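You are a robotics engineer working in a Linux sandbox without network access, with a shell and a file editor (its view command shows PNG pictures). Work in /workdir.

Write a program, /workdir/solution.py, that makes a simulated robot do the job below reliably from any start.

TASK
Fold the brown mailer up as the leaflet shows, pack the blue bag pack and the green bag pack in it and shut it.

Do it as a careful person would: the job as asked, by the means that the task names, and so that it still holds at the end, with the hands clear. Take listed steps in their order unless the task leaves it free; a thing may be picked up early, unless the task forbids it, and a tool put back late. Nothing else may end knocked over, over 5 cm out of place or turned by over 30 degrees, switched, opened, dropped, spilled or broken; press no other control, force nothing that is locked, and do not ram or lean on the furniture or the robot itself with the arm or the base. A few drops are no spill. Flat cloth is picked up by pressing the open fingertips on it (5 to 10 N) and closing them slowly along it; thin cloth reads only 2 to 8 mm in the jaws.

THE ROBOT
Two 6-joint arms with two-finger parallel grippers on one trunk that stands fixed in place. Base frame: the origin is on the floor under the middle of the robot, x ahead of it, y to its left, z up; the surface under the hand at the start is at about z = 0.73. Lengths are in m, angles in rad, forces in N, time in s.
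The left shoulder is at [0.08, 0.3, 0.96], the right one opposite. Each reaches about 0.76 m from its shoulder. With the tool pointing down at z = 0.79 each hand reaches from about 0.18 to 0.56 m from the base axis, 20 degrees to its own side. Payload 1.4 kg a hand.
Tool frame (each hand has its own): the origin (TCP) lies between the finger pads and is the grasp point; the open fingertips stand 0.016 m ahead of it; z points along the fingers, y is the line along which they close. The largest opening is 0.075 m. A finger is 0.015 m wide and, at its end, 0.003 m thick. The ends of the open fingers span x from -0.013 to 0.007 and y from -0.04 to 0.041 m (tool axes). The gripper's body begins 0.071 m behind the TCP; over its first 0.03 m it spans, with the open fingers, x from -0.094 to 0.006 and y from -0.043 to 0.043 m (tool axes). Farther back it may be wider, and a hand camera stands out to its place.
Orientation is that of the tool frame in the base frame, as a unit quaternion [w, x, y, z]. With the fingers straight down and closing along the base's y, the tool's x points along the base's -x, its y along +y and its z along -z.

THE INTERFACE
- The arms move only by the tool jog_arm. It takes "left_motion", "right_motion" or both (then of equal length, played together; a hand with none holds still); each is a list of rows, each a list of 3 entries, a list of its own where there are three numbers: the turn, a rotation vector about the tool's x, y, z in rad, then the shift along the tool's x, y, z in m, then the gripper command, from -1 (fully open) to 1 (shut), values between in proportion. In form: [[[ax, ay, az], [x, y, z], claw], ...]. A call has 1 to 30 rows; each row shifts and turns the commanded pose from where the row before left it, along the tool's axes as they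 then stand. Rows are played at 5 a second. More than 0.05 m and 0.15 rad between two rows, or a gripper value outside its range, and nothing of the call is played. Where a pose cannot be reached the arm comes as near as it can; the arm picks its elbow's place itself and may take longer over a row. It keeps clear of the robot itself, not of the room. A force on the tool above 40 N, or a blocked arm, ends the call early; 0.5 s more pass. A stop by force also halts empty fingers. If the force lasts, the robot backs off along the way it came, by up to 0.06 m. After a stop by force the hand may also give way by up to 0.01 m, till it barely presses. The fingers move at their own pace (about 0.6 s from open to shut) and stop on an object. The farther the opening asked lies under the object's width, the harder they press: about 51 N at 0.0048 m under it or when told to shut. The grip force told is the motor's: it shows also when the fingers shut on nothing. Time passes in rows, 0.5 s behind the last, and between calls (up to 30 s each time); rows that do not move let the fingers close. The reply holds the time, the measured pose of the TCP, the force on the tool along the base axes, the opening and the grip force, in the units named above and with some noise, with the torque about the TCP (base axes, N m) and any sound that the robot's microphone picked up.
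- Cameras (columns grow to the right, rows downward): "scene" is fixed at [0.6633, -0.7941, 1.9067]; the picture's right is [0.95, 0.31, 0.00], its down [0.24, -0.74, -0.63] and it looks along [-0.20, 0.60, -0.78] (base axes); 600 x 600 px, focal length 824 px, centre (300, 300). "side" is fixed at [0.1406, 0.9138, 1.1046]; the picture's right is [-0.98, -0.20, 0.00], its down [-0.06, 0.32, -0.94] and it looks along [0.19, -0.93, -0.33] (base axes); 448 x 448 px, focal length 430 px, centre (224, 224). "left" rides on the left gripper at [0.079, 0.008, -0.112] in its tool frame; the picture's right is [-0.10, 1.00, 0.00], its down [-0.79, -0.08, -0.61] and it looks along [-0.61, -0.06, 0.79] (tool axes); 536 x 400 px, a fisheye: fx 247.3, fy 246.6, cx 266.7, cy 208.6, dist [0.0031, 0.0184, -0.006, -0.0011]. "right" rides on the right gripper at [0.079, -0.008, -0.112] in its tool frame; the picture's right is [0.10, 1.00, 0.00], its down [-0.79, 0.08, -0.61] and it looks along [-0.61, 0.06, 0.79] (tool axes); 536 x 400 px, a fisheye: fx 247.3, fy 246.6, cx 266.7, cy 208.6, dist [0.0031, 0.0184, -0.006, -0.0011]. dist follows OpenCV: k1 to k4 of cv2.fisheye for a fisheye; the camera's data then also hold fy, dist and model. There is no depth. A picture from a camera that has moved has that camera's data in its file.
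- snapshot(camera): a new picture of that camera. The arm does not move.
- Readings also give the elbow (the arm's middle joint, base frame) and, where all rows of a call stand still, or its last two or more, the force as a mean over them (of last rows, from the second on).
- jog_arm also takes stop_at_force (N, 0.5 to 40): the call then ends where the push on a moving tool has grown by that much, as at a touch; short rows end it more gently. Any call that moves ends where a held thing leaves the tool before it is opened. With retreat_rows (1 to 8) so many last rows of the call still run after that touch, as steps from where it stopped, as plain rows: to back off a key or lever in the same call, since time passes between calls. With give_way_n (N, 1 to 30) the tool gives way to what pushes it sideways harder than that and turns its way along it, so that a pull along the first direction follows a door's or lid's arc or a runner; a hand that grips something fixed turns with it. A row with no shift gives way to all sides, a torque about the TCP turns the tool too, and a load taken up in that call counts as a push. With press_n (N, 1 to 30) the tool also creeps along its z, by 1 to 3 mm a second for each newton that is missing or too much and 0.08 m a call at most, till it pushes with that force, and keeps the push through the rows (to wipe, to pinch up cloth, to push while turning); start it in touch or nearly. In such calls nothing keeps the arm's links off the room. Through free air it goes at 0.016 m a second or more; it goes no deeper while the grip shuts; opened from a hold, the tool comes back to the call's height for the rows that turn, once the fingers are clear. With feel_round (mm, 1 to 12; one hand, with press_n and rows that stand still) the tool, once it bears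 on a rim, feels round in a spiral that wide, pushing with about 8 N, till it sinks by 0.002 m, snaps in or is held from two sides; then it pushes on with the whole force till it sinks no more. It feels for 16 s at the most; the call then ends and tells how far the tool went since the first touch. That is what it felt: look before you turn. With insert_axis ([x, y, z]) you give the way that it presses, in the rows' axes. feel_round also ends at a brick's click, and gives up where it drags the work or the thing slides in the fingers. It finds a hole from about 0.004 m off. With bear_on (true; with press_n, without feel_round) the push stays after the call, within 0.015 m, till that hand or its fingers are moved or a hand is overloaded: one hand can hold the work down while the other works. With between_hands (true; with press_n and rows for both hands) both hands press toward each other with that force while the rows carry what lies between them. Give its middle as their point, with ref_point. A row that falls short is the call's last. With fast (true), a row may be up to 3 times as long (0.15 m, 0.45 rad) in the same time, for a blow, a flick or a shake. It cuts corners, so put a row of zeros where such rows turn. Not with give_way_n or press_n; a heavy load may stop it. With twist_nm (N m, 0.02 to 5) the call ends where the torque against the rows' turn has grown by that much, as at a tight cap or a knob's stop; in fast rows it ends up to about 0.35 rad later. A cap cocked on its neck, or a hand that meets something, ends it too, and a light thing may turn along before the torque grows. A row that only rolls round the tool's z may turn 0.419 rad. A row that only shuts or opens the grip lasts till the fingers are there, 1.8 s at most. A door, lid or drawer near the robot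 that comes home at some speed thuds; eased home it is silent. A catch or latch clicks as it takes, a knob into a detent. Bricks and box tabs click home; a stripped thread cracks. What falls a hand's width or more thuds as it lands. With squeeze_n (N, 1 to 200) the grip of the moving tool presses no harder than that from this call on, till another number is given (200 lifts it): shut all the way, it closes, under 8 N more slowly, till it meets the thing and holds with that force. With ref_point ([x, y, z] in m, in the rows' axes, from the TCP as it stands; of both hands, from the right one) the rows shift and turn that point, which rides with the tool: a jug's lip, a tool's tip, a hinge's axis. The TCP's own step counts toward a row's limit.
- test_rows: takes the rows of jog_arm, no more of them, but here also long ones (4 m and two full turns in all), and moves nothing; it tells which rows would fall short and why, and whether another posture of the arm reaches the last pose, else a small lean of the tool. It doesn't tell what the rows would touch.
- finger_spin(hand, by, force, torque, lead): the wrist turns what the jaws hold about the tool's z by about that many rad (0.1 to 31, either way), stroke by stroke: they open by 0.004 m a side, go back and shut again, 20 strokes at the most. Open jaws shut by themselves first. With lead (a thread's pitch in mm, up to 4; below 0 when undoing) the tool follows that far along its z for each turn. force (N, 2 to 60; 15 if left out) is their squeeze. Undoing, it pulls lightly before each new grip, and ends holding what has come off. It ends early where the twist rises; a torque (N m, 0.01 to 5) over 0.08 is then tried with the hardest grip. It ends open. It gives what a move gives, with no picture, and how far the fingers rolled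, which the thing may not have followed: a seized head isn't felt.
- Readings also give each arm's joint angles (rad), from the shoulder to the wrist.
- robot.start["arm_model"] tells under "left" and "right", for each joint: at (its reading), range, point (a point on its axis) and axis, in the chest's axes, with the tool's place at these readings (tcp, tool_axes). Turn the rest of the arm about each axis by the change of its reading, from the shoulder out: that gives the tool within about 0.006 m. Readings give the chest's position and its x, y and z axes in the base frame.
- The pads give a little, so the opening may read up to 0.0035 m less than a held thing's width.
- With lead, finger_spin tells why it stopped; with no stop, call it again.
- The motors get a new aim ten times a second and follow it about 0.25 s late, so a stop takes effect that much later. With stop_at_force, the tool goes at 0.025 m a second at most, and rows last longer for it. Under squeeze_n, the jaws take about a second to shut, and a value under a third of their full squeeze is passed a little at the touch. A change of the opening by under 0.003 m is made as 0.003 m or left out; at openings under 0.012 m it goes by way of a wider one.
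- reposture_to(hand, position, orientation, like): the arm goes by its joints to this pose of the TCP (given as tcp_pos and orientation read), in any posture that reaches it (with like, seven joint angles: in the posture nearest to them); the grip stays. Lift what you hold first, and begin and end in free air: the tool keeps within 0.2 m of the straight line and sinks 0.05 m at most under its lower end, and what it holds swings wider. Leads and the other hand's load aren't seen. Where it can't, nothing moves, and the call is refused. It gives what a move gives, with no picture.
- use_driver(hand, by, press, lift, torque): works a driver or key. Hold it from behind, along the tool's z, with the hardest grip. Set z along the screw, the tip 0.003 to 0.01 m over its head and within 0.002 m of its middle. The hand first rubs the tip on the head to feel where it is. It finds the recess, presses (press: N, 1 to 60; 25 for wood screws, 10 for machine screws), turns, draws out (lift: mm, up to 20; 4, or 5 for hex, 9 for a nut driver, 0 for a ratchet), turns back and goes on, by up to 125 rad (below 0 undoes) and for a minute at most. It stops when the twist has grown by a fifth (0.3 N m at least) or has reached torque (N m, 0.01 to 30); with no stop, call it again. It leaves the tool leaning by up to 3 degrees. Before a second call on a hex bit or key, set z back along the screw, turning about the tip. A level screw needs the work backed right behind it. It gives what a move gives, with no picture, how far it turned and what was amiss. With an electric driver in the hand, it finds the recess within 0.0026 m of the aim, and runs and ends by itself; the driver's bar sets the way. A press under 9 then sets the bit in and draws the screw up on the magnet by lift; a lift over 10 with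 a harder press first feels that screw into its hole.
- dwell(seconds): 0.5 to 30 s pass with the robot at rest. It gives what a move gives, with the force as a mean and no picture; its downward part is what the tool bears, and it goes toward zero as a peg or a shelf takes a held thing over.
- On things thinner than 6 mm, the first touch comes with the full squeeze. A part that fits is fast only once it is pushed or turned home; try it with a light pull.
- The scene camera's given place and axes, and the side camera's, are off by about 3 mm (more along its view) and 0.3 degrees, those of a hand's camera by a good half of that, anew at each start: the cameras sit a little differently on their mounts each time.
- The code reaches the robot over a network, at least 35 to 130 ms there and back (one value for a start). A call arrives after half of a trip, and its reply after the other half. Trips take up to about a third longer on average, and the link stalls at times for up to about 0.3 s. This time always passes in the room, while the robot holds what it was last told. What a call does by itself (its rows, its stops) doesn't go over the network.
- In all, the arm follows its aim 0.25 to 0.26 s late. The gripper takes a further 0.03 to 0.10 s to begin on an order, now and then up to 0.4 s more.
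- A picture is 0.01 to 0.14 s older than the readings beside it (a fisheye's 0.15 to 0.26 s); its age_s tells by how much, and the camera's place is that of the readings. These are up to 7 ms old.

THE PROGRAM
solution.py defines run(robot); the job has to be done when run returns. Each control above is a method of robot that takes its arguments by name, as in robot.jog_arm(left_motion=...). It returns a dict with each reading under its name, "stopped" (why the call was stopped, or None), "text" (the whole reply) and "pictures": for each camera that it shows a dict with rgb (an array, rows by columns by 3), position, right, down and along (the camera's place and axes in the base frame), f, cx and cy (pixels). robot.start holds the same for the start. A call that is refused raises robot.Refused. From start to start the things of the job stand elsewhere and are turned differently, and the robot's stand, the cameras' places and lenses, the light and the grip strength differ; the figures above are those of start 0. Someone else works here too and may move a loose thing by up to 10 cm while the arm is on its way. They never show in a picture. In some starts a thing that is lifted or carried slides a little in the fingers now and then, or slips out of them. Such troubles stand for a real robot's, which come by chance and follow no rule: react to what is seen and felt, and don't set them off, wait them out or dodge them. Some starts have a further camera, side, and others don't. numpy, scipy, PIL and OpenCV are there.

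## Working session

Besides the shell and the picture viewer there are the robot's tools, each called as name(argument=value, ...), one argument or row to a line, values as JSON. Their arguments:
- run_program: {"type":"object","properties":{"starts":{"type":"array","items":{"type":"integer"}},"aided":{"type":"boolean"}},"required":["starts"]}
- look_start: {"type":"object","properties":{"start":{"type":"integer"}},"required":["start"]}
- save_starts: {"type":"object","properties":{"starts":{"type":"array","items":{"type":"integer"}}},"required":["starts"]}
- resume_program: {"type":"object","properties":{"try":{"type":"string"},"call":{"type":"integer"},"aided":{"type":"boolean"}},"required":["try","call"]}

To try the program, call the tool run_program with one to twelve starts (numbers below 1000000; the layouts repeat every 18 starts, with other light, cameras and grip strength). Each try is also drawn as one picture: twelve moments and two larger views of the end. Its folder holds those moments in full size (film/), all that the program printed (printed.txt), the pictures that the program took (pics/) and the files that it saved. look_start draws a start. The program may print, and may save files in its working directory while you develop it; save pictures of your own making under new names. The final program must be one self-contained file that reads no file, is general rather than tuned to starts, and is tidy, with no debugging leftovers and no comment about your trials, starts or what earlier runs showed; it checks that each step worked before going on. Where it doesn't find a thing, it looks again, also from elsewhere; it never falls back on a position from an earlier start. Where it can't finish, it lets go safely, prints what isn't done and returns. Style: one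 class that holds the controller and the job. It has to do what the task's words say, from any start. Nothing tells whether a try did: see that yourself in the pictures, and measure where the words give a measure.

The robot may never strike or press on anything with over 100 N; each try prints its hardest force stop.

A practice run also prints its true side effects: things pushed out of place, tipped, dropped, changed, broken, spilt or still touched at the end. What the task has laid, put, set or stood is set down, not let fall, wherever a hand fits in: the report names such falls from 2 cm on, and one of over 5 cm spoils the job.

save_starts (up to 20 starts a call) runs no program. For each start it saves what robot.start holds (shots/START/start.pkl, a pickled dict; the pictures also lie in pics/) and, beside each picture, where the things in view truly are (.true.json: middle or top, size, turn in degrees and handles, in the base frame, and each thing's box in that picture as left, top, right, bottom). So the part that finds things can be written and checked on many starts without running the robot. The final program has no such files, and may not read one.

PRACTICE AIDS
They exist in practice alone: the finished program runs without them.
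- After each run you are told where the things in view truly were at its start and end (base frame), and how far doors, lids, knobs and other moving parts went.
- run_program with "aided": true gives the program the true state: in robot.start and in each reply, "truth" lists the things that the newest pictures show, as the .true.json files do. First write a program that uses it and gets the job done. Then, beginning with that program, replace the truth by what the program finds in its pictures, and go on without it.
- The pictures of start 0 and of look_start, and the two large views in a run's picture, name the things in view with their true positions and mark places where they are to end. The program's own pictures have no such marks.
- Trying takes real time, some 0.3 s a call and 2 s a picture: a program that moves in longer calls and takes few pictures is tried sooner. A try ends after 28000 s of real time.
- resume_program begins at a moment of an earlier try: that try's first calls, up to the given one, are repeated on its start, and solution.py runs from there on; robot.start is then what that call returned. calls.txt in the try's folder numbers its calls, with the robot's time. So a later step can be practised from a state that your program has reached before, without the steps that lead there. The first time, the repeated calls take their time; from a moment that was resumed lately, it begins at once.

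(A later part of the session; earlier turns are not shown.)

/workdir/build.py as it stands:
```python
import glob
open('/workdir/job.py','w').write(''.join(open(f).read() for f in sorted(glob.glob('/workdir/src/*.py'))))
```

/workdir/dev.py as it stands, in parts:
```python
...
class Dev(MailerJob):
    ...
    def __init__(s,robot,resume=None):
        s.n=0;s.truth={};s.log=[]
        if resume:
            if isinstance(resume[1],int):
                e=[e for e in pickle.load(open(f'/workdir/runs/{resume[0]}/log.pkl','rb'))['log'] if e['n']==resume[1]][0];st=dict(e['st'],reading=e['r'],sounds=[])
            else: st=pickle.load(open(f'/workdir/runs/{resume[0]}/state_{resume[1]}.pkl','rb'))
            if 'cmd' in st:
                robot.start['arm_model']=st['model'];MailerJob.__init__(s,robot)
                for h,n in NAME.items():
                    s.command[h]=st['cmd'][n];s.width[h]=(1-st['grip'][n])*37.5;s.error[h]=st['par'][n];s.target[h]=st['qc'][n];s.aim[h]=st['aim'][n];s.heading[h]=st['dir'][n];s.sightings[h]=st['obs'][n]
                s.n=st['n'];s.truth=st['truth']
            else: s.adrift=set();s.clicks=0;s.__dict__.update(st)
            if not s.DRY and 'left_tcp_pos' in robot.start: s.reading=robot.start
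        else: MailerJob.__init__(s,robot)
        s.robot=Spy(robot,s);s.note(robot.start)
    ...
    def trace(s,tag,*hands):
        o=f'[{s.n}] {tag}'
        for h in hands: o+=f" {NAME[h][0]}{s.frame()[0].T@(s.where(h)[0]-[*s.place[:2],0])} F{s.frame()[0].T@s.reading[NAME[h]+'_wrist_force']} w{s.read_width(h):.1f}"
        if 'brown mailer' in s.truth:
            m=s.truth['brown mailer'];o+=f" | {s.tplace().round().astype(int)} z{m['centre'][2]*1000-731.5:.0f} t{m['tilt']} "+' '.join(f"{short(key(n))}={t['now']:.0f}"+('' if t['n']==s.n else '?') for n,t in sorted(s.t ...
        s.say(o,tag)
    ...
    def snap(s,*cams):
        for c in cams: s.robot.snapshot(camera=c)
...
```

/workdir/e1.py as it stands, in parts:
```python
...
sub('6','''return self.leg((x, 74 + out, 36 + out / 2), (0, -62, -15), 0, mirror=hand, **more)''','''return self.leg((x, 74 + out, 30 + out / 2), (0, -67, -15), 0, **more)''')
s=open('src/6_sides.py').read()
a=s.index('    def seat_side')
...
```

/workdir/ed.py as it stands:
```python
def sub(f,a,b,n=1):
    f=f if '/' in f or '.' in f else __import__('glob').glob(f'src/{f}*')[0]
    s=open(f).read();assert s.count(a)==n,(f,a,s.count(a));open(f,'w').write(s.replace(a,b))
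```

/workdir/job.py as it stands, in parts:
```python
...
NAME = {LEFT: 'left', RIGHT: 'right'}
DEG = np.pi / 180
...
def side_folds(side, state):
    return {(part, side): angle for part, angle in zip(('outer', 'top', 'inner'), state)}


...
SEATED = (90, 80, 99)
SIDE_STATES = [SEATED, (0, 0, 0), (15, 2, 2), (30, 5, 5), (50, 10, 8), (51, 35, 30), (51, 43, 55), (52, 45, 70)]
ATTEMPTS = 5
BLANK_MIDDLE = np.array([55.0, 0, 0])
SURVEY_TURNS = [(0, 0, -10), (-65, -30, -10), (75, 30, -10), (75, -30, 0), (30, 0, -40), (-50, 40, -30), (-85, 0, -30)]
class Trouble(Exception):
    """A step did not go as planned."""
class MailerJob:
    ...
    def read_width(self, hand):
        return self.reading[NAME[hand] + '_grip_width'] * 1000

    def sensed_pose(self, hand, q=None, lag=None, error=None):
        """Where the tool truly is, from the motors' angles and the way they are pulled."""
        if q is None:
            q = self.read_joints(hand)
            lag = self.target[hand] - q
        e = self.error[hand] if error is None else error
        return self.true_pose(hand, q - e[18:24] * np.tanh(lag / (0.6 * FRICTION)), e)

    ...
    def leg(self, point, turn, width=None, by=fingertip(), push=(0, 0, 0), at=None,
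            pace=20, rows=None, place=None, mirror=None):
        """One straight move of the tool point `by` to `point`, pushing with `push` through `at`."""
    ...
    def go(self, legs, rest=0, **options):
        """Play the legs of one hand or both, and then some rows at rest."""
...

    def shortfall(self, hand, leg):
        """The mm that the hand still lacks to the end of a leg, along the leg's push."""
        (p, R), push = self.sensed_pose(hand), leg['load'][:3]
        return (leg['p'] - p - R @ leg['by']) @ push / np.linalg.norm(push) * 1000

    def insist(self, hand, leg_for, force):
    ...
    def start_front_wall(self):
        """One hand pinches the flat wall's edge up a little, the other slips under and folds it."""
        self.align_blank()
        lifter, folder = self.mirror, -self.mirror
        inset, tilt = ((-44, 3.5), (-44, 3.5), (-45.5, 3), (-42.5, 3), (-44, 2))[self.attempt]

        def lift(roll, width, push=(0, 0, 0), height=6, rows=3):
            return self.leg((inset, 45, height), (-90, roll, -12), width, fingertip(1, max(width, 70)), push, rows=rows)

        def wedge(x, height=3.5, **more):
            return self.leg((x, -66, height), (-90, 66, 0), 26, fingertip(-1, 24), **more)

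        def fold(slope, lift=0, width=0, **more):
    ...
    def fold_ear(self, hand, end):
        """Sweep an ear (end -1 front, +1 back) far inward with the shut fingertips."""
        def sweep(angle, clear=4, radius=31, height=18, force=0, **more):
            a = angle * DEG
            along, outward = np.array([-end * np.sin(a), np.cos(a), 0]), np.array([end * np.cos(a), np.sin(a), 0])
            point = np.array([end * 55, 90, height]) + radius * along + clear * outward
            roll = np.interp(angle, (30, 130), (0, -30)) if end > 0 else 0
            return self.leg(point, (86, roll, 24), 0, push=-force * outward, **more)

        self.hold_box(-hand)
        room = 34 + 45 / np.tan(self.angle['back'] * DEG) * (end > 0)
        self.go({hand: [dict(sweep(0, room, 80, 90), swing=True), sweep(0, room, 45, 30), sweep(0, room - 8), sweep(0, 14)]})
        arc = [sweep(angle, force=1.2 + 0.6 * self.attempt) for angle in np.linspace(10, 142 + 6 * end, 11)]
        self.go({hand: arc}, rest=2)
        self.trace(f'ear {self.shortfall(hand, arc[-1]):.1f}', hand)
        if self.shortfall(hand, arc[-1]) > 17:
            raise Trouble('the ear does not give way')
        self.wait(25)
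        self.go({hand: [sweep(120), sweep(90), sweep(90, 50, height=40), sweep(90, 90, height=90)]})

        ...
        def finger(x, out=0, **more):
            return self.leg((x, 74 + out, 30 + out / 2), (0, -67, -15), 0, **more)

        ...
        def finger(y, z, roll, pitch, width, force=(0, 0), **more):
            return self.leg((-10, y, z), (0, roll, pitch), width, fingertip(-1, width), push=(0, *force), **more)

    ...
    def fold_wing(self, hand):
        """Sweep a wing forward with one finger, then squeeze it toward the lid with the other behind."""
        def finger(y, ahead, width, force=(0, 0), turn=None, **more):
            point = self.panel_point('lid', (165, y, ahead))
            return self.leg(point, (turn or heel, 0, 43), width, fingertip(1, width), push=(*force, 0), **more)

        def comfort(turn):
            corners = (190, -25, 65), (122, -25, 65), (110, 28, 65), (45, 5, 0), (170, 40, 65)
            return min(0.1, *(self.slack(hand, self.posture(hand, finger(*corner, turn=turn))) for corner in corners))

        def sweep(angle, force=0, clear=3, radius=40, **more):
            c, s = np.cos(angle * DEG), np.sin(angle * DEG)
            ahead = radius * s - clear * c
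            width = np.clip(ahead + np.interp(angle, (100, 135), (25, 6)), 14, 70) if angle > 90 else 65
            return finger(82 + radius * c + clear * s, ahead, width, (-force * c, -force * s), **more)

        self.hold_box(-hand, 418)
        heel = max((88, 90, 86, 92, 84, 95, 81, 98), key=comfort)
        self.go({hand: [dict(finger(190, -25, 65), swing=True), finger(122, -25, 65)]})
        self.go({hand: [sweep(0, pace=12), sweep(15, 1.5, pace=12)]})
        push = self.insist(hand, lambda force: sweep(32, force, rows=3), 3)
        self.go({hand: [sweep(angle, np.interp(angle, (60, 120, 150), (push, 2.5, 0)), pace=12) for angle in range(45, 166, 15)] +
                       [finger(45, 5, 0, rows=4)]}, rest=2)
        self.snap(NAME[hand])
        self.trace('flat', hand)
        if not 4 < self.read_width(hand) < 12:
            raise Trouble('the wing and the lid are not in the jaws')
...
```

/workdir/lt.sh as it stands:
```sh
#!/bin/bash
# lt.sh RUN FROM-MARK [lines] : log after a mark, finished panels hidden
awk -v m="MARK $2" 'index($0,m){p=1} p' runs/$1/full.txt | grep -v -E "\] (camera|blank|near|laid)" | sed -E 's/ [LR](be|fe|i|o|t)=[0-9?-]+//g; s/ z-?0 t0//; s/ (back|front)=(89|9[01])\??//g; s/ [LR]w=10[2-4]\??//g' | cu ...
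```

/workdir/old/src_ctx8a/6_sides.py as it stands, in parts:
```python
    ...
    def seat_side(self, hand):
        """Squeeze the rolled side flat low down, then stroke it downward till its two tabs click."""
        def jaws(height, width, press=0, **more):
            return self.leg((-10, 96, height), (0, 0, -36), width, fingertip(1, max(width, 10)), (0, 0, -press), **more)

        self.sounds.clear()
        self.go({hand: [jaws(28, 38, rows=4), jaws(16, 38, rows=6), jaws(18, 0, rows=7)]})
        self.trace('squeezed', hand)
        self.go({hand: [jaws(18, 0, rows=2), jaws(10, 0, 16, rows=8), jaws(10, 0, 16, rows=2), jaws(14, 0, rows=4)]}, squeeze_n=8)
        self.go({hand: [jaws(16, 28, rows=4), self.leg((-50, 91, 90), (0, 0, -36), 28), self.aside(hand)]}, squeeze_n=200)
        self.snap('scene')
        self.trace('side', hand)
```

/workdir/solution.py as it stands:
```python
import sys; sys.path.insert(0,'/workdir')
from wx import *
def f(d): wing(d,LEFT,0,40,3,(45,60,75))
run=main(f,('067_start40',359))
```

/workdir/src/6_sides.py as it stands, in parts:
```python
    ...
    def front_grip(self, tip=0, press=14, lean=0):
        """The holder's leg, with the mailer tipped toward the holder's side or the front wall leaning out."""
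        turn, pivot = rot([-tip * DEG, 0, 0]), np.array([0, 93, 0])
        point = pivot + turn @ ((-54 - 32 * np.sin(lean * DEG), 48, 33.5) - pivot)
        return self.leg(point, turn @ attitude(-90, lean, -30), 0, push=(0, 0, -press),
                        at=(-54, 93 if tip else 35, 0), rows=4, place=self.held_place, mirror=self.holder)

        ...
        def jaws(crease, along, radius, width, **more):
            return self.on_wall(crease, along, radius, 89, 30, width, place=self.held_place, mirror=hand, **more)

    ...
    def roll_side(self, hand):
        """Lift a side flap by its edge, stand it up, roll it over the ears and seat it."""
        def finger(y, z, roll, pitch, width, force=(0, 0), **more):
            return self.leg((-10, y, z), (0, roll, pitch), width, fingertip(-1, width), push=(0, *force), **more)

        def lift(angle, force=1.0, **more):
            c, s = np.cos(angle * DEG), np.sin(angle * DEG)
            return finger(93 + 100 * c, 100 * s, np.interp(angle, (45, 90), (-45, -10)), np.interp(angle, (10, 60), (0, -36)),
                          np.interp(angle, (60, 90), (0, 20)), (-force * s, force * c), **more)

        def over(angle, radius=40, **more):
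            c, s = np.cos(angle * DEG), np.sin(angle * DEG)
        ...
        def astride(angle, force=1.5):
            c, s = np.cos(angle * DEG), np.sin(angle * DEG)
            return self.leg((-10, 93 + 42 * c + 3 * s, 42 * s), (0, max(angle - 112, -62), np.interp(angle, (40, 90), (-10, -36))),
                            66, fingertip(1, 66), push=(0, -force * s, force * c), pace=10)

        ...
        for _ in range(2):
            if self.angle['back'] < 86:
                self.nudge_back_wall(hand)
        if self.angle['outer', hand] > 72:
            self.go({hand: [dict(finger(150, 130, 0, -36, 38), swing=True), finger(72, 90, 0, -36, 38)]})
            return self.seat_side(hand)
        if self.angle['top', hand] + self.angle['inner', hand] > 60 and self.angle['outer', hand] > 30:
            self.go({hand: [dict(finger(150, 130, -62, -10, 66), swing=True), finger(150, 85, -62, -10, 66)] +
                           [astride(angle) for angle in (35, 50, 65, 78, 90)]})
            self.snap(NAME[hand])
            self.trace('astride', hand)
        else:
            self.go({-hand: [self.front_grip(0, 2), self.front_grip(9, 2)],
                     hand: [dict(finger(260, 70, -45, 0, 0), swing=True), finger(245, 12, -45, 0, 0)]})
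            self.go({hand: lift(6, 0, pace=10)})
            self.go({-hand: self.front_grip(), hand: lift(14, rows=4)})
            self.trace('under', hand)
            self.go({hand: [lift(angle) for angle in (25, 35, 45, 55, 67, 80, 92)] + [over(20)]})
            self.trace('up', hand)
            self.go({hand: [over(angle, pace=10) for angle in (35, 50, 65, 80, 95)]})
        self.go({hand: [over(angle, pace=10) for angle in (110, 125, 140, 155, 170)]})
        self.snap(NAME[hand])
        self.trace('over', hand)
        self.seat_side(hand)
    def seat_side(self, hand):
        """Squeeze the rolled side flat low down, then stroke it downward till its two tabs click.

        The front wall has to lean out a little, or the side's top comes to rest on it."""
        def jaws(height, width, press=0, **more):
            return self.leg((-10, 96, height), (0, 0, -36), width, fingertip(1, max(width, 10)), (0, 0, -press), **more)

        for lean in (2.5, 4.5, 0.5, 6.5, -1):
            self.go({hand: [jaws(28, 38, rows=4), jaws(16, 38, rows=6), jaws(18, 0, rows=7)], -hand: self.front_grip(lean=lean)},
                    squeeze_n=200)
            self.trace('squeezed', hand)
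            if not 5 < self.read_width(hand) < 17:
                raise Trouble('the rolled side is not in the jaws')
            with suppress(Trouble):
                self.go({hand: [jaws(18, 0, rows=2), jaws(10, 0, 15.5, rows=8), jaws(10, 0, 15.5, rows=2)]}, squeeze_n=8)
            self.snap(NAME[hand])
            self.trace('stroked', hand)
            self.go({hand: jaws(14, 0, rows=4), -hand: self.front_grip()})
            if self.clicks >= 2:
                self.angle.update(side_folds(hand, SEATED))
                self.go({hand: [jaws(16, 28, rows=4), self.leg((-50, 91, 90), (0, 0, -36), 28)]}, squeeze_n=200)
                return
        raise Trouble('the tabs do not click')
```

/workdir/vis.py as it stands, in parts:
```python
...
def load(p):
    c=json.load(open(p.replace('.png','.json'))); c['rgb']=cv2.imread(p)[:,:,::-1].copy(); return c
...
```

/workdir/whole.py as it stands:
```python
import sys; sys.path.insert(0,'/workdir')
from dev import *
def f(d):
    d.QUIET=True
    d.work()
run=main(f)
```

```bash
cd /workdir && cp -r src old/src_ctx13a && python3 - <<'E'
from ed import sub
sub('dev.py',"""st=dict(e['st'],reading=e['r'],sounds=[])""","""st=dict(e['st'],reading=e['r'],sounds=[])
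                if e['kind']=='snap':
                    e=[e for e in pickle.load(open(f'/workdir/runs/{resume[0]}/log.pkl','rb'))['log'] if e['n']==resume[1]+1][0];st.update(place=e['st']['place'],angle=e['st']['angle'])""")
# wings
sub('7','''        """Sweep a wing forward with one finger, then squeeze it toward the lid with the other behind."""''',
'''        """Sweep a wing forward with one finger, then squeeze it toward the lid with the other behind.

        The lid gives way to the push, so the finger's arc is centred ahead of it at first."""''')
sub('7','''        def sweep(angle, force=0, clear=3, radius=40, **more):
            c, s = np.cos(angle * DEG), np.sin(angle * DEG)
            ahead = radius * s - clear * c
''','''        def sweep(angle, force=0, clear=3, **more):
            c, s, radius = np.cos(angle * DEG), np.sin(angle * DEG), np.interp(angle, (60, 90), (43, 40))
            ahead = radius * s - clear * c + np.interp(angle, (0, 25, 55, 90), (0, 10, 8, 0))
''')
sub('7',"[dict(finger(190, -25, 65), swing=True), finger(122, -25, 65)]","[dict(finger(190, -25, 65), swing=True), finger(125, -25, 65)]")
sub('7',"corners = (190, -25, 65), (122, -25, 65), (110, 28, 65)","corners = (190, -25, 65), (125, -25, 65), (115, 37, 65)")
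# pinch
sub('5',"((-44, 3.5), (-44, 3.5), (-45.5, 3), (-42.5, 3), (-44, 2))","((-42, 3.5), (-42, 3.5), (-43.5, 3), (-40.5, 4), (-42, 2))")
# ears
sub('6','''        def sweep(angle, clear=4, radius=31, height=18, force=0, **more):
            a = angle * DEG
            along, outward = np.array([-end * np.sin(a), np.cos(a), 0]), np.array([end * np.cos(a), np.sin(a), 0])
            point = np.array([end * 55, 90, height]) + radius * along + clear * outward
            roll = np.interp(angle, (30, 130), (0, -30)) if end > 0 else 0
            return self.leg(point, (86, roll, 24), 0, push=-force * outward, **more)
''','''        reach, level, pitch = (34, 23, 30) if end > 0 else (31, 18, 24)

        def sweep(angle, clear=4, radius=reach, height=level, force=0, **more):
            a = angle * DEG
            along, outward = np.array([-end * np.sin(a), np.cos(a), 0]), np.array([end * np.cos(a), np.sin(a), 0])
            point = np.array([end * 55, 90, height]) + radius * along + clear * outward
            roll = np.interp(angle, (10, 110), (0, -30)) if end > 0 else 0
            return self.leg(point, (86, roll, pitch), 0, push=-force * outward, **more)
''')
sub('6','''        self.trace(f'ear {self.shortfall(hand, arc[-1]):.1f}', hand)
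        if self.shortfall(hand, arc[-1]) > 17:''','''        self.trace(f'ear {self.distance(hand, arc[-1]):.1f}', hand)
        if self.distance(hand, arc[-1]) > 17:''')
sub('1','''    def shortfall(self, hand, leg):
        """The mm that the hand still lacks to the end of a leg, along the leg's push."""
        (p, R), push = self.sensed_pose(hand), leg['load'][:3]
        return (leg['p'] - p - R @ leg['by']) @ push / np.linalg.norm(push) * 1000
''','''    def gap(self, hand, leg):
        """The step in mm from the hand to the end of a leg."""
        p, R = self.sensed_pose(hand)
        return (leg['p'] - p - R @ leg['by']) * 1000

    def distance(self, hand, leg):
        return np.linalg.norm(self.gap(hand, leg))

    def shortfall(self, hand, leg):
        """The part of that step which lies along the leg's push."""
        return self.gap(hand, leg) @ leg['load'][:3] / np.linalg.norm(leg['load'][:3])
''')
E
python3 build.py; cat dry3.py | head -50; ./lt.sh 067_start46 fold_ear-11 40 210
```

```text
"""reach check of ear / wing / lid steps for many arms and box places"""
import build,pickle,glob
from dev import *
class Rb: start=dict(pickle.load(open('/workdir/shots/14/start.pkl','rb')));Refused=Exception
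Rb.start.pop('truth',None)
def worst(d,f):
    w=[(9,)]
    def go(legs,rest=0,**k):
        for h,way in legs.items():
            for st in MailerJob.route(d,h,way if isinstance(way,list) else [way]):
                q=st[0];lo,hi=d.links[h]['range'].T;s=np.minimum(q-lo,hi-q);w.append((round(s.min(),2),NAME[h][0],int(s.argmin())+1));w.append((round(q[2]-.05,2),NAME[h][0],0));d.aim[h]=q
    d.go=go;d.wait=d.trace=d.snap=d.hold_box=d.check_grip=d.turn_box=lambda *a,**k:None;d.shortfall=lambda *a:0;d.read_width=lambda h:6
    for h in NAME: d.aim[h]=d.posture(h,d.aside(h))
    f();return min(w)
ds=[Dev(Rb,(r.split('/')[1],'ready')) for r in sorted(glob.glob('runs/06[14]*/state_ready.pkl'))]
def scan(tag,place,f,mirror=1,**ang):
    o=[]
    for d in ds:
        d.place=np.array(place,float);d.angle.update(back=89,lid=0,tuck=0);d.angle.update(ang);d.mirror=mirror;d.attempt=0;o.append(worst(d,lambda:f(d)))
    print(tag,place,sorted(o)[:3])
if __name__=='__main__':
    for h in(1,-1):
        for yaw in(-3,3):
            for end in(-1,1): scan(f'ear {h} {end}',(438,0,yaw),lambda d:d.fold_ear(h,end),h,back=76)
            scan(f'wing {h}',(426,0,yaw),lambda d:d.fold_wing(h),h)
    for pl in((440,-50,100),(490,-50,100),(400,-50,100),(440,-120,100),(440,20,100),(440,-50,85),(440,-50,115)):
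        scan('crease',pl,lambda d:d.crease_lid(),tuck=54);scan('tuck',pl,lambda d:d.tuck_lid(),lid=38,tuck=58)
MARK fold_ear-11 192 t=600.2
[194] nudged r[62.  73.7 32.6] F[ 6.   0.5 -2.8] w0.0 | [438  -1   1] z4 t4 back=92 front=92
[198] look [439.8  -2.3   1.3] 0.91 321 err [ 1.8 -1.3  0.3] t0 back=88(88)(37)
[201] under r[ -9.3 192.   24.6] F[ 3.6  2.7 -3.2] w0.0 | [438   0   2] back=83
[202] up r[-6.2 89.6 98.7] F[-3.6  5.3  0.7] w30.5 | [438   0   2] back=83?
[205] over r[-8.6 88.  31.1] F[-5.5 -2.2 13.8] w18.2 | [438   0   2] back=84
[206] squeezed r[-5.2 89.7 21.9] F[ 1.4 -4.6 -2.6] w8.5 | [439   2   2] back=84 front=85
SOUND 207 click, click
[208] stroked r[-9.9 86.2  7.3] F[ 1.2 -0.9 15.8] w9.5 | [438   2   2] back=87 front=85
[213] look [438.2   0.3   0.9] 0.89 300 err [ 1.2  0.3 -0.1] t0 back=88(88)(37)(90)
MARK roll_side-1 213 t=643.9
[219] look [439.3   0.1   1.2] 0.94 459 err [ 2.3 -0.9  0.2] t0 back=88(88)(37)
[222] grip front wall r[-52.3  50.1  35.9] F[-5.1  3.9  3.5] w2.5 | [441   5   0] back=88
[227] look [440.6   1.   -0.6] 0.93 234 err [ 2.6 -3.   0.4] t1(88)(37)
[230] under l[-11.5 193.7  22.2] F[ 4.2  3.1 -3.2] w0.0 | [435   2   0] back=88
[231] up l[-9.5 81.1 99.4] F[-2.3  2.1  0.4] w31.0 | [435   2   0] back=88
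[234] over l[-16.5 103.4  16.9] F[ 0.2 -1.5  2.3] w17.0 | [435   2   0] back=88?
[235] squeezed l[-9.4 87.5 17.5] F[ 4.  -7.1 -6.4] w2.0 | [433   0   0] z2 t3 back=88?
[235] WITHDRAW the rolled side is not in the jaws
[255] look [429.9  -0.8  -1.2] 0.75 418 err [0.9 0.2 0.8] t0 back=88(88)(37)(0)(28)
[258] grip front wall r[-52.4  49.4  37.3] F[-3.9  4.   3.5] w2.5 | [432   0  -2] back=88
[263] look [437.7   2.4   0.1] 0.77 209 err [ 4.7 -0.6  0.1] t0(88)(37)(0)(28)
[266] under l[-11.7 189.6  28. ] F[ 4.3  1.8 -3. ] w0.0 | [432   2   0] back=88
[267] up l[ -8.7  79.3 100.8] F[-3.5  2.4  0. ] w31.0 | [432   2   0] back=88
[270] over l[-16.9 101.6  17.6] F[-1.1 -2.5  2.9] w17.0 | [432   2   0] back=88?
[271] squeezed l[-9.8 86.  18.6] F[ 2.8 -6.4 -5.7] w2.2 | [431   0  -1] z2 t3 back=88?
[271] WITHDRAW the rolled side is not in the jaws
[291] look [431.3  -2.4  -0.1] 0.76 414 err [ 1.3 -0.4 -0.1] t0(88)(37)(0)(29)
[294] grip front wall r[-53.7  51.2  35.4] F[-3.3  4.1  3.8] w2.5 | [432   1  -1] back=88
[299] look [439.4   2.9  -0.5] 0.70 210 err [ 6.4 -0.1  0.5] t0(88)(37)(0)(29)
[302] under l[-12.5 189.6  28.6] F[ 4.4  1.6 -2. ] w0.0 | [431   4   0] back=88
[303] up l[ -8.8  79.9 100.5] F[-3.9  2.  -0.2] w31.0 | [431   4   0] back=88
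[306] over l[-16.  105.2  17. ] F[-0.2 -1.9  2.7] w17.0 | [431   4   0] back=88?
[307] squeezed l[-7.7 86.  20.1] F[ 4.3 -6.2 -6.1] w2.0 | [429   1   0] z2 t3 back=88?
[307] WITHDRAW the rolled side is not in the jaws
[327] look [426.    0.9  -0.9] 0.85 426 err [ 2.  -0.1  0.1] t0(89)(37)(0)(30)
[330] grip front wall r[-52.4  49.3  38.3] F[-4.4  4.2  4.8] w2.5 | [428   3  -2]
[335] look [434.   4.  -0.] 0.85 207 err [ 4. -1. -0.] t0(89)(37)(0)(30)
[338] under l[-12.3 191.2  29. ] F[ 4.   2.5 -1.6] w0.0 | [430   5   0]
[339] up l[ -8.5  79.1 100.4] F[-3.9  2.5 -0.1] w31.0 | [430   5   0]
```

```bash
cd /workdir && sed -i 's/d.shortfall=lambda \*a:0;/d.shortfall=d.distance=lambda *a:0;/' dry3.py && python3 dry3.py 2>&1 | head -12 | cut -c1-200; grep -E "^\[(16[0-9]|17[0-9]|18[0-9]|19[0-9]|230|231|234|235)\]" runs/067_start46/full.txt | grep -E "ear|under|up|over|squeezed" | cut -c1-250
```

```text
ear 1 -1 (438, 0, -3) [(np.float64(0.19), 'l', 4), (np.float64(0.19), 'l', 6), (np.float64(0.2), 'l', 4)]
ear 1 1 (438, 0, -3) [(np.float64(0.09), 'l', 4), (np.float64(0.17), 'l', 4), (np.float64(0.19), 'l', 4)]
wing 1 (426, 0, -3) [(np.float64(0.13), 'l', 4), (np.float64(0.14), 'l', 4), (np.float64(0.16), 'l', 4)]
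ear 1 -1 (438, 0, 3) [(np.float64(0.05), 'l', 6), (np.float64(0.1), 'l', 6), (np.float64(0.11), 'l', 6)]
ear 1 1 (438, 0, 3) [(np.float64(0.13), 'l', 6), (np.float64(0.17), 'l', 4), (np.float64(0.18), 'l', 6)]
wing 1 (426, 0, 3) [(np.float64(0.1), 'l', 6), (np.float64(0.1), 'l', 6), (np.float64(0.12), 'l', 6)]
ear -1 -1 (438, 0, -3) [(np.float64(0.07), 'r', 6), (np.float64(0.07), 'r', 6), (np.float64(0.08), 'r', 6)]
ear -1 1 (438, 0, -3) [(np.float64(0.14), 'r', 6), (np.float64(0.15), 'r', 6), (np.float64(0.16), 'r', 6)]
wing -1 (426, 0, -3) [(np.float64(0.1), 'r', 6), (np.float64(0.11), 'r', 6), (np.float64(0.11), 'r', 6)]
ear -1 -1 (438, 0, 3) [(np.float64(0.19), 'r', 4), (np.float64(0.2), 'r', 6), (np.float64(0.21), 'r', 6)]
ear -1 1 (438, 0, 3) [(np.float64(0.11), 'r', 4), (np.float64(0.19), 'r', 4), (np.float64(0.2), 'r', 4)]
wing -1 (426, 0, 3) [(np.float64(0.11), 'r', 4), (np.float64(0.13), 'r', 6), (np.float64(0.16), 'r', 4)]
[180] ear -1.3 r[-32.   70.1  19.5] F[ 4.7  0.3 -3.1] w0.0 | [438   0   1] z0 t0 back=86 front=88 Lbe=37 Lfe=84 Rbe=-8 Rfe=139
[187] ear 1.9 r[33.7 67.1 15.9] F[-2.9  1.7  1.7] w0.0 | [438  -1   1] z0 t0 back=78 front=88 Lbe=37 Lfe=84 Rbe=148 Rfe=84
[230] under l[-11.5 193.7  22.2] F[ 4.2  3.1 -3.2] w0.0 | [435   2   0] z0 t0 back=88 front=90 Lbe=37 Lfe=84 Li=14 Lo=5 Lt=18 Rbe=90 Rfe=90 Ri=99 Ro=90 Rt=80
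[231] up l[-9.5 81.1 99.4] F[-2.3  2.1  0.4] w31.0 | [435   2   0] z0 t0 back=88 front=90 Lbe=37 Lfe=84 Li=14? Lt=18? Rbe=90 Rfe=90 Ri=99 Ro=90 Rt=80
[234] over l[-16.5 103.4  16.9] F[ 0.2 -1.5  2.3] w17.0 | [435   2   0] z0 t0 back=88? front=90 Lbe=37 Lfe=68 Lt=28 Rbe=90 Rfe=90 Ri=99 Ro=90 Rt=80
[235] squeezed l[-9.4 87.5 17.5] F[ 4.  -7.1 -6.4] w2.0 | [433   0   0] z2 t3 back=88? front=90 Lbe=37 Lfe=90 Lt=28 Rbe=90 Rfe=90 Ri=99 Ro=90 Rt=80
```

```bash
cd /workdir && python3 - <<'E'
from ed import sub
s=open('src/6_sides.py').read()
i=s.index("        for lean in (2.5, 4.5, 0.5, 6.5, -1):")
s=s[:i]+'''        self.go({hand: [jaws(28, 38, rows=4), jaws(16, 38, rows=6), jaws(18, 0, rows=7)], -hand: self.front_grip(lean=LEAN)},
                squeeze_n=200)
        self.trace('squeezed', hand)
        if not 5 < self.read_width(hand) < 17:
            raise Trouble('the rolled side is not in the jaws')
        stroke, squeeze = [jaws(18, 0, rows=2), jaws(10, 0, 15.5, rows=8), jaws(10, 0, 15.5, rows=2)], 8
        for lean in LEAN + np.array([0, 1, -1, 2, 0]):
            with suppress(Trouble):
                self.go({hand: stroke}, squeeze_n=squeeze)
            self.snap(NAME[hand])
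            self.trace('stroked', hand)
            self.go({hand: jaws(14, 0, rows=4), -hand: self.front_grip(lean=lean * (self.clicks < 2))})
            if self.clicks >= 2:
                self.angle.update(side_folds(hand, SEATED))
                self.go({hand: [jaws(16, 28, rows=4), self.leg((-50, 91, 90), (0, 0, -36), 28)]}, squeeze_n=200)
                return
            stroke, squeeze = [jaws(10, 0, 17, rows=10), jaws(10, 0, 17, rows=15)], 14
            self.go({hand: [jaws(14, 16, rows=3), jaws(24, 16, rows=3), jaws(24, 0, rows=8)]}, squeeze_n=squeeze)
        raise Trouble('the tabs do not click')
'''
open('src/6_sides.py','w').write(s)
sub('6','''        """Squeeze the rolled side flat low down, then stroke it downward till its two tabs click.

        The front wall has to lean out a little, or the side's top comes to rest on it."""''','''        """Squeeze the rolled side flat low down, then stroke it downward till its two tabs click."""''')
sub('6','''        """Lift a side flap by its edge, stand it up, roll it over the ears and seat it."""''','''        """Lift a side flap by its edge, stand it up, roll it over the ears and seat it.

        The front wall has to lean out a little meanwhile, or the side's top comes to rest on it."""''')
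sub('6',"self.go({-hand: self.front_grip(), hand: lift(14, rows=4)})","self.go({-hand: self.front_grip(lean=LEAN), hand: lift(14, rows=4)})")
sub('6',"""                           [astride(angle) for angle in (35, 50, 65, 78, 90)]})""","""                           [astride(angle) for angle in (35, 50, 65, 78, 90)], -hand: self.front_grip(lean=LEAN)})""")
sub('0',"ATTEMPTS = 5\n","LEAN = 2.2\nATTEMPTS = 5\n")
E
python3 build.py; cp whole.py solution.py; grep -h -B3 -A3 STOP runs/067_start41/full.txt runs/067_start44/full.txt | cut -c1-260
```

```text
[497] squeezed r[-6.7 90.  21.7] F[ 3.7 -2.5 -4. ] w8.3 | [436  -3   1] z0 t0 back=81 front=85 Lbe=90 Lfe=84 Rbe=90 Rfe=90 Ri=119 Ro=90 Rt=61
[499] stroked r[-12.3  90.5   5.6] F[ 2.2 -0.7 13.7] w9.4 | [436  -4   1] z-0 t0 back=81 front=84 Lbe=90 Lfe=84 Rbe=90 Rfe=90 Ri=116 Ro=90 Rt=63
[501] squeezed r[-6.4 87.9 22.8] F[ 4.2 -3.8 -3.4] w8.3 | [437  -2   1] z0 t0 back=81 front=89 Lbe=90 Lfe=84 Rbe=90 Rfe=90 Ri=118 Ro=90 Rt=61
STOP 502 stopped in row 12 (right hand): the force on the tool passed its limit at 40 N (the readings are from after the stop); the commanded pose is now the measured one []
[503] stroked r[-8.3 88.1  9.5] F[-1.5  0.2  2.8] w9.3 | [436  -3   1] z-0 t0 back=82 front=88 Lbe=90 Lfe=84 Rbe=90 Rfe=90 Ri=116 Ro=90 Rt=64
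[505] squeezed r[-10.4  89.3  15.8] F[ 2.8 -3.5 -6.4] w8.3 | [436  -3   1] z0 t0 back=82 front=82 Lbe=90 Lfe=84 Rbe=90 Rfe=90 Ri=117 Ro=90 Rt=63
[507] stroked r[-12.5  91.5   4.1] F[ 0.1 -1.1 16. ] w9.1 | [436  -3   1] z-0 t0 back=82 front=82 Lbe=90 Lfe=84 Rbe=90 Rfe=90 Ri=116 Ro=90 Rt=64
--
[92] blank [435.1  38.6 -60.8] 0.98 197 err [-4.9  4.6  0.2]
[97] pinch r[-86.2  49.8   6.9] F[-5.7 -3.9 13.2] w61.0 | [438  37 -61] z-0 t0 front=10
[99] wedge l[-86.5 -63.6  11.4] F[-4.2  1.2  2.8] w26.0 | [439  36 -61] z-0 t0 front=12
STOP 100 stopped in row 2 (right hand): the force on the tool passed its limit at 40 N (the readings are from after the stop); the commanded pose is now the measured one []
[100] WITHDRAW stopped in row 2 (right hand): the force on the tool passed its limit at 40 N (the readings are from after the stop)
[118] look [433.3  36.6 -59.9] 0.92 539 err [-5.7  5.6  0.1] t0 front=10(8)
[120] blank [433.6  35.8 -59.9] 0.97 194 err [-5.4  4.8  0.1]
```

run_program(
  starts=[38,39,40,41,46,47,48,49,50,51],
  aided=true,
)

```text
start 38: the program ran to its end; ended at 1356 s after 521 calls; force stops 0; side effects: none; picture: runs/074_start38/film.png
truly, at the start (base frame, m): brown mailer middle [0.435, -0.049, 0.731], turned -158.0 degrees; blue bag pack middle [0.552, 0.258, 0.738], turned -71.0 degrees; brown mailer inside top [0.437, -0.052, 0.733], turned -158.0 degrees; green bag pack middle [0.317, -0.287, 0.738], turned -96.0 degrees; brown mailer right inner wall middle [0.261, -0.119, 0.731], turned to 0.0 degrees (shut 90.0, open 0.0); brown mailer right wall top middle [0.291, -0.107, 0.731], turned to 0.0 degrees (shut 90.0, open 0.0); brown mailer right back ear middle [0.361, -0.167, 0.731], turned to 0.0 degrees (shut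 90.0, open 0.0); brown mailer right outer wall middle [0.321, -0.095, 0.731], turned to -0.0 degrees (shut 90.0, open 0.0); brown mailer right lid wing middle [0.402, -0.241, 0.731], turned to 0.0 degrees (shut 90.0, open 0.0); brown mailer right front ear middle [0.299, -0.015, 0.731], turned to -0.0 degrees (shut 90.0, open 0.0); brown mailer back wall middle [0.467, -0.126, 0.731], turned to -0.0 degrees (shut 90.0, open 0.0); brown mailer lid middle [0.498, -0.202, 0.731], turned to -0.0 degrees (shut 90.0, open 0.0); brown mailer front wall middle [0.404, 0.029, 0.731], turned to 0.0 degrees (shut 90.0, open 0.0); brown mailer tuck flap middle [0.527, -0.274, 0.731], turned to -0.0 degrees (shut 90.0, open 0.0); brown mailer left back ear middle [0.571, -0.082, 0.731], turned to 0.0 degrees (shut 90.0, open 0.0); brown mailer left lid wing middle [0.594, -0.163, 0.731], turned to 0.0 degrees (shut 90.0, open 0.0)
truly, at the end (base frame, m): brown mailer middle [0.445, -0.076, 0.731], turned 14.0 degrees; blue bag pack middle [0.439, -0.081, 0.741], turned 14.0 degrees; brown mailer inside top [0.444, -0.072, 0.733], turned 14.0 degrees; green bag pack middle [0.446, -0.078, 0.758], turned 15.0 degrees; brown mailer left front ear middle [0.365, -0.128, 0.76], turned to 89.5 degrees (shut 90.0, open 0.0); brown mailer left wall top middle [0.358, -0.098, 0.791], turned to 81.4 degrees (shut 90.0, open 0.0); brown mailer left outer wall middle [0.354, -0.099, 0.761], turned to 89.6 degrees (shut 90.0, open 0.0); brown mailer left inner wall middle [0.361, -0.097, 0.763], turned to 97.8 degrees (shut 90.0, open 0.0); brown mailer left lid wing middle [0.37, -0.094, 0.767], turned to 103.2 degrees (shut 90.0, open 0.0); brown mailer front wall middle [0.458, -0.129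, 0.761], turned to 89.4 degrees (shut 90.0, open 0.0); brown mailer tuck flap middle [0.458, -0.126, 0.76], turned to 88.1 degrees (shut 90.0, open 0.0); brown mailer left back ear middle [0.351, -0.069, 0.759], turned to 89.5 degrees (shut 90.0, open 0.0); brown mailer lid middle [0.445, -0.076, 0.788], turned to 91.5 degrees (shut 90.0, open 0.0); brown mailer right front ear middle [0.54, -0.084, 0.76], turned to 89.5 degrees (shut 90.0, open 0.0); brown mailer back wall middle [0.432, -0.025, 0.761], turned to 91.0 degrees (shut 90.0, open 0.0); brown mailer right wall top middle [0.533, -0.054, 0.791], turned to 80.9 degrees (shut 90.0, open 0.0)
truly, parts that move: brown mailer right inner wall turns from 90 (shut) to 0 (open) degrees: 0 at the start, 0 to 111.7 on the way, 98.3 at the end; brown mailer right wall top turns from 90 (shut) to 0 (open) degrees: 0 at the start, 0 to 95.2 on the way, 80.9 at the end; brown mailer right back ear turns from 90 (shut) to 0 (open) degrees: 0 at the start, -26.7 to 154.3 on the way, 89.5 at the end; brown mailer right outer wall turns from 90 (shut) to 0 (open) degrees: -0 at the start, -0 to 90.5 on the way, 89.6 at the end; brown mailer right lid wing turns from 90 (shut) to 0 (open) degrees: 0 at the start, -9.3 to 172 on the way, 103.2 at the end; brown mailer right front ear turns from 90 (shut) to 0 (open) degrees: -0 at the start, -19.3 to 146.3 on the way, 89.5 at the end; brown mailer back wall turns from 90 (shut) to 0 (open) degrees: -0 at the start, -0 to 148.7 on the way, 91 at the end; brown mailer lid turns from 90 (shut) to 0 (open) degrees: -0 at the start, -1.5 to 91.5 on the way, 91.5 at the end
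Setback: the front wall is not in the jaws.
Setback: the ear does not give way.
The mailer is folded, packed and shut.

start 39: the program ran to its end; ended at 1201 s after 435 calls; force stops 0; side effects: none; picture: runs/074_start39/film.png
truly, at the start (base frame, m): brown mailer middle [0.485, -0.023, 0.731], turned -90.0 degrees; blue bag pack middle [0.484, 0.349, 0.738], turned 135.0 degrees; brown mailer inside top [0.489, -0.023, 0.733], turned -90.0 degrees; green bag pack middle [0.613, -0.371, 0.738], turned -159.0 degrees; brown mailer left front ear middle [0.404, 0.091, 0.731], turned to -0.0 degrees (shut 90.0, open 0.0); brown mailer front wall middle [0.402, -0.023, 0.731], turned to 0.0 degrees (shut 90.0, open 0.0); brown mailer left outer wall middle [0.486, 0.1, 0.731], turned to -0.0 degrees (shut 90.0, open 0.0); brown mailer left wall top middle [0.486, 0.133, 0.731], turned to 0.0 degrees (shut 90.0, open 0.0); brown mailer left inner wall middle [0.486, 0.165, 0.731], turned to 0.0 degrees (shut 90.0, open 0.0); brown mailer left back ear middle [0.568, 0.09, 0.731], turned to 0.0 degrees (shut 90.0, open 0.0); brown mailer right front ear middle [0.403, -0.137, 0.731], turned to -0.0 degrees (shut 90.0, open 0.0); brown mailer back wall middle [0.569, -0.023, 0.731], turned to -0.0 degrees (shut 90.0, open 0.0); brown mailer right outer wall middle [0.485, -0.146, 0.731], turned to -0.0 degrees (shut 90.0, open 0.0); brown mailer right wall top middle [0.485, -0.179, 0.731], turned to 0.0 degrees (shut 90.0, open 0.0); brown mailer left lid wing middle [0.652, 0.08, 0.731], turned to 0.0 degrees (shut 90.0, open 0.0); brown mailer right inner wall middle [0.485, -0.211, 0.731], turned to 0.0 degrees (shut 90.0, open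 0.0)
truly, at the end (base frame, m): brown mailer middle [0.432, -0.075, 0.731], turned 16.0 degrees; blue bag pack middle [0.43, -0.081, 0.741], turned -163.0 degrees; brown mailer inside top [0.43, -0.071, 0.733], turned 16.0 degrees; green bag pack middle [0.436, -0.078, 0.758], turned 19.0 degrees; brown mailer left front ear middle [0.353, -0.128, 0.76], turned to 89.5 degrees (shut 90.0, open 0.0); brown mailer left wall top middle [0.345, -0.099, 0.791], turned to 81.2 degrees (shut 90.0, open 0.0); brown mailer left outer wall middle [0.342, -0.1, 0.761], turned to 89.6 degrees (shut 90.0, open 0.0); brown mailer left inner wall middle [0.348, -0.098, 0.763], turned to 98.0 degrees (shut 90.0, open 0.0); brown mailer left lid wing middle [0.357, -0.095, 0.767], turned to 103.2 degrees (shut 90.0, open 0.0); brown mailer front wall middle [0.446, -0.127, 0.761], turned to 89.4 degrees (shut 90.0, open 0.0); brown mailer tuck flap middle [0.445, -0.124, 0.76], turned to 88.1 degrees (shut 90.0, open 0.0); brown mailer left back ear middle [0.337, -0.07, 0.759], turned to 89.5 degrees (shut 90.0, open 0.0); brown mailer lid middle [0.431, -0.074, 0.788], turned to 91.5 degrees (shut 90.0, open 0.0); brown mailer right front ear middle [0.527, -0.08, 0.76], turned to 89.5 degrees (shut 90.0, open 0.0); brown mailer back wall middle [0.417, -0.023, 0.761], turned to 91.1 degrees (shut 90.0, open 0.0); brown mailer right wall top middle [0.518, -0.05, 0.791], turned to 80.9 degrees (shut 90.0, open 0.0)
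truly, parts that move: brown mailer left front ear turns from 90 (shut) to 0 (open) degrees: -0 at the start, -20.8 to 144.9 on the way, 89.5 at the end; brown mailer front wall turns from 90 (shut) to 0 (open) degrees: 0 at the start, 0 to 145.5 on the way, 89.4 at the end; brown mailer left outer wall turns from 90 (shut) to 0 (open) degrees: -0 at the start, -0 to 90.4 on the way, 89.6 at the end; brown mailer left wall top turns from 90 (shut) to 0 (open) degrees: 0 at the start, 0 to 96.9 on the way, 81.2 at the end; brown mailer left inner wall turns from 90 (shut) to 0 (open) degrees: 0 at the start, -0.1 to 108.3 on the way, 98 at the end; brown mailer left back ear turns from 90 (shut) to 0 (open) degrees: 0 at the start, -14.1 to 150.5 on the way, 89.5 at the end; brown mailer right front ear turns from 90 (shut) to 0 (open) degrees: -0 at the start, -20.8 to 145 on the way, 89.5 at the end; brown mailer back wall turns from 90 (shut) to 0 (open) degrees: -0 at the start, -0 to 148.4 on the way, 91.1 at the end
Setback: the ear does not give way.
The mailer is folded, packed and shut.

start 40: the program ran to its end; ended at 1190 s after 432 calls; force stops 0; side effects: none; picture: runs/074_start40/film.png
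truly, at the start (base frame, m): brown mailer middle [0.333, -0.014, 0.731], turned -70.0 degrees; blue bag pack middle [0.328, 0.343, 0.738], turned 163.0 degrees; brown mailer inside top [0.337, -0.013, 0.733], turned -70.0 degrees; green bag pack middle [0.518, -0.204, 0.738], turned 70.0 degrees; brown mailer left back ear middle [0.37, 0.121, 0.731], turned to 0.0 degrees (shut 90.0, open 0.0); brown mailer left lid wing middle [0.453, 0.141, 0.731], turned to 0.0 degrees (shut 90.0, open 0.0); brown mailer left wall top middle [0.279, 0.132, 0.731], turned to 0.0 degrees (shut 90.0, open 0.0); brown mailer left outer wall middle [0.29, 0.101, 0.731], turned to -0.0 degrees (shut 90.0, open 0.0); brown mailer left inner wall middle [0.268, 0.162, 0.731], turned to 0.0 degrees (shut 90.0, open 0.0); brown mailer back wall middle [0.411, 0.015, 0.731], turned to -0.0 degrees (shut 90.0, open 0.0); brown mailer lid middle [0.488, 0.044, 0.731], turned to -0.0 degrees (shut 90.0, open 0.0); brown mailer left front ear middle [0.216, 0.064, 0.731], turned to -0.0 degrees (shut 90.0, open 0.0); brown mailer tuck flap middle [0.561, 0.071, 0.731], turned to -0.0 degrees (shut 90.0, open 0.0); brown mailer front wall middle [0.255, -0.043, 0.731], turned to 0.0 degrees (shut 90.0, open 0.0); brown mailer right back ear middle [0.449, -0.092, 0.731], turned to 0.0 degrees (shut 90.0, open 0.0); brown mailer right lid wing middle [0.525, -0.053, 0.731], turned to 0.0 degrees (shut 90.0, open 0.0)
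truly, at the end (base frame, m): brown mailer middle [0.443, -0.078, 0.731], turned 13.0 degrees; blue bag pack middle [0.442, -0.079, 0.741], turned -168.0 degrees; brown mailer inside top [0.442, -0.074, 0.733], turned 13.0 degrees; green bag pack middle [0.447, -0.079, 0.758], turned -167.0 degrees; brown mailer left front ear middle [0.362, -0.128, 0.76], turned to 89.5 degrees (shut 90.0, open 0.0); brown mailer left wall top middle [0.355, -0.098, 0.791], turned to 80.7 degrees (shut 90.0, open 0.0); brown mailer left outer wall middle [0.351, -0.099, 0.761], turned to 89.6 degrees (shut 90.0, open 0.0); brown mailer left inner wall middle [0.358, -0.097, 0.763], turned to 98.5 degrees (shut 90.0, open 0.0); brown mailer front wall middle [0.455, -0.131, 0.761], turned to 89.4 degrees (shut 90.0, open 0.0); brown mailer left lid wing middle [0.367, -0.094, 0.767], turned to 103.2 degrees (shut 90.0, open 0.0); brown mailer tuck flap middle [0.454, -0.128, 0.76], turned to 88.1 degrees (shut 90.0, open 0.0); brown mailer left back ear middle [0.348, -0.069, 0.759], turned to 89.5 degrees (shut 90.0, open 0.0); brown mailer lid middle [0.443, -0.078, 0.788], turned to 91.5 degrees (shut 90.0, open 0.0); brown mailer right front ear middle [0.537, -0.088, 0.76], turned to 89.5 degrees (shut 90.0, open 0.0); brown mailer back wall middle [0.431, -0.026, 0.761], turned to 91.0 degrees (shut 90.0, open 0.0); brown mailer right wall top middle [0.531, -0.058, 0.791], turned to 80.8 degrees (shut 90.0, open 0.0)
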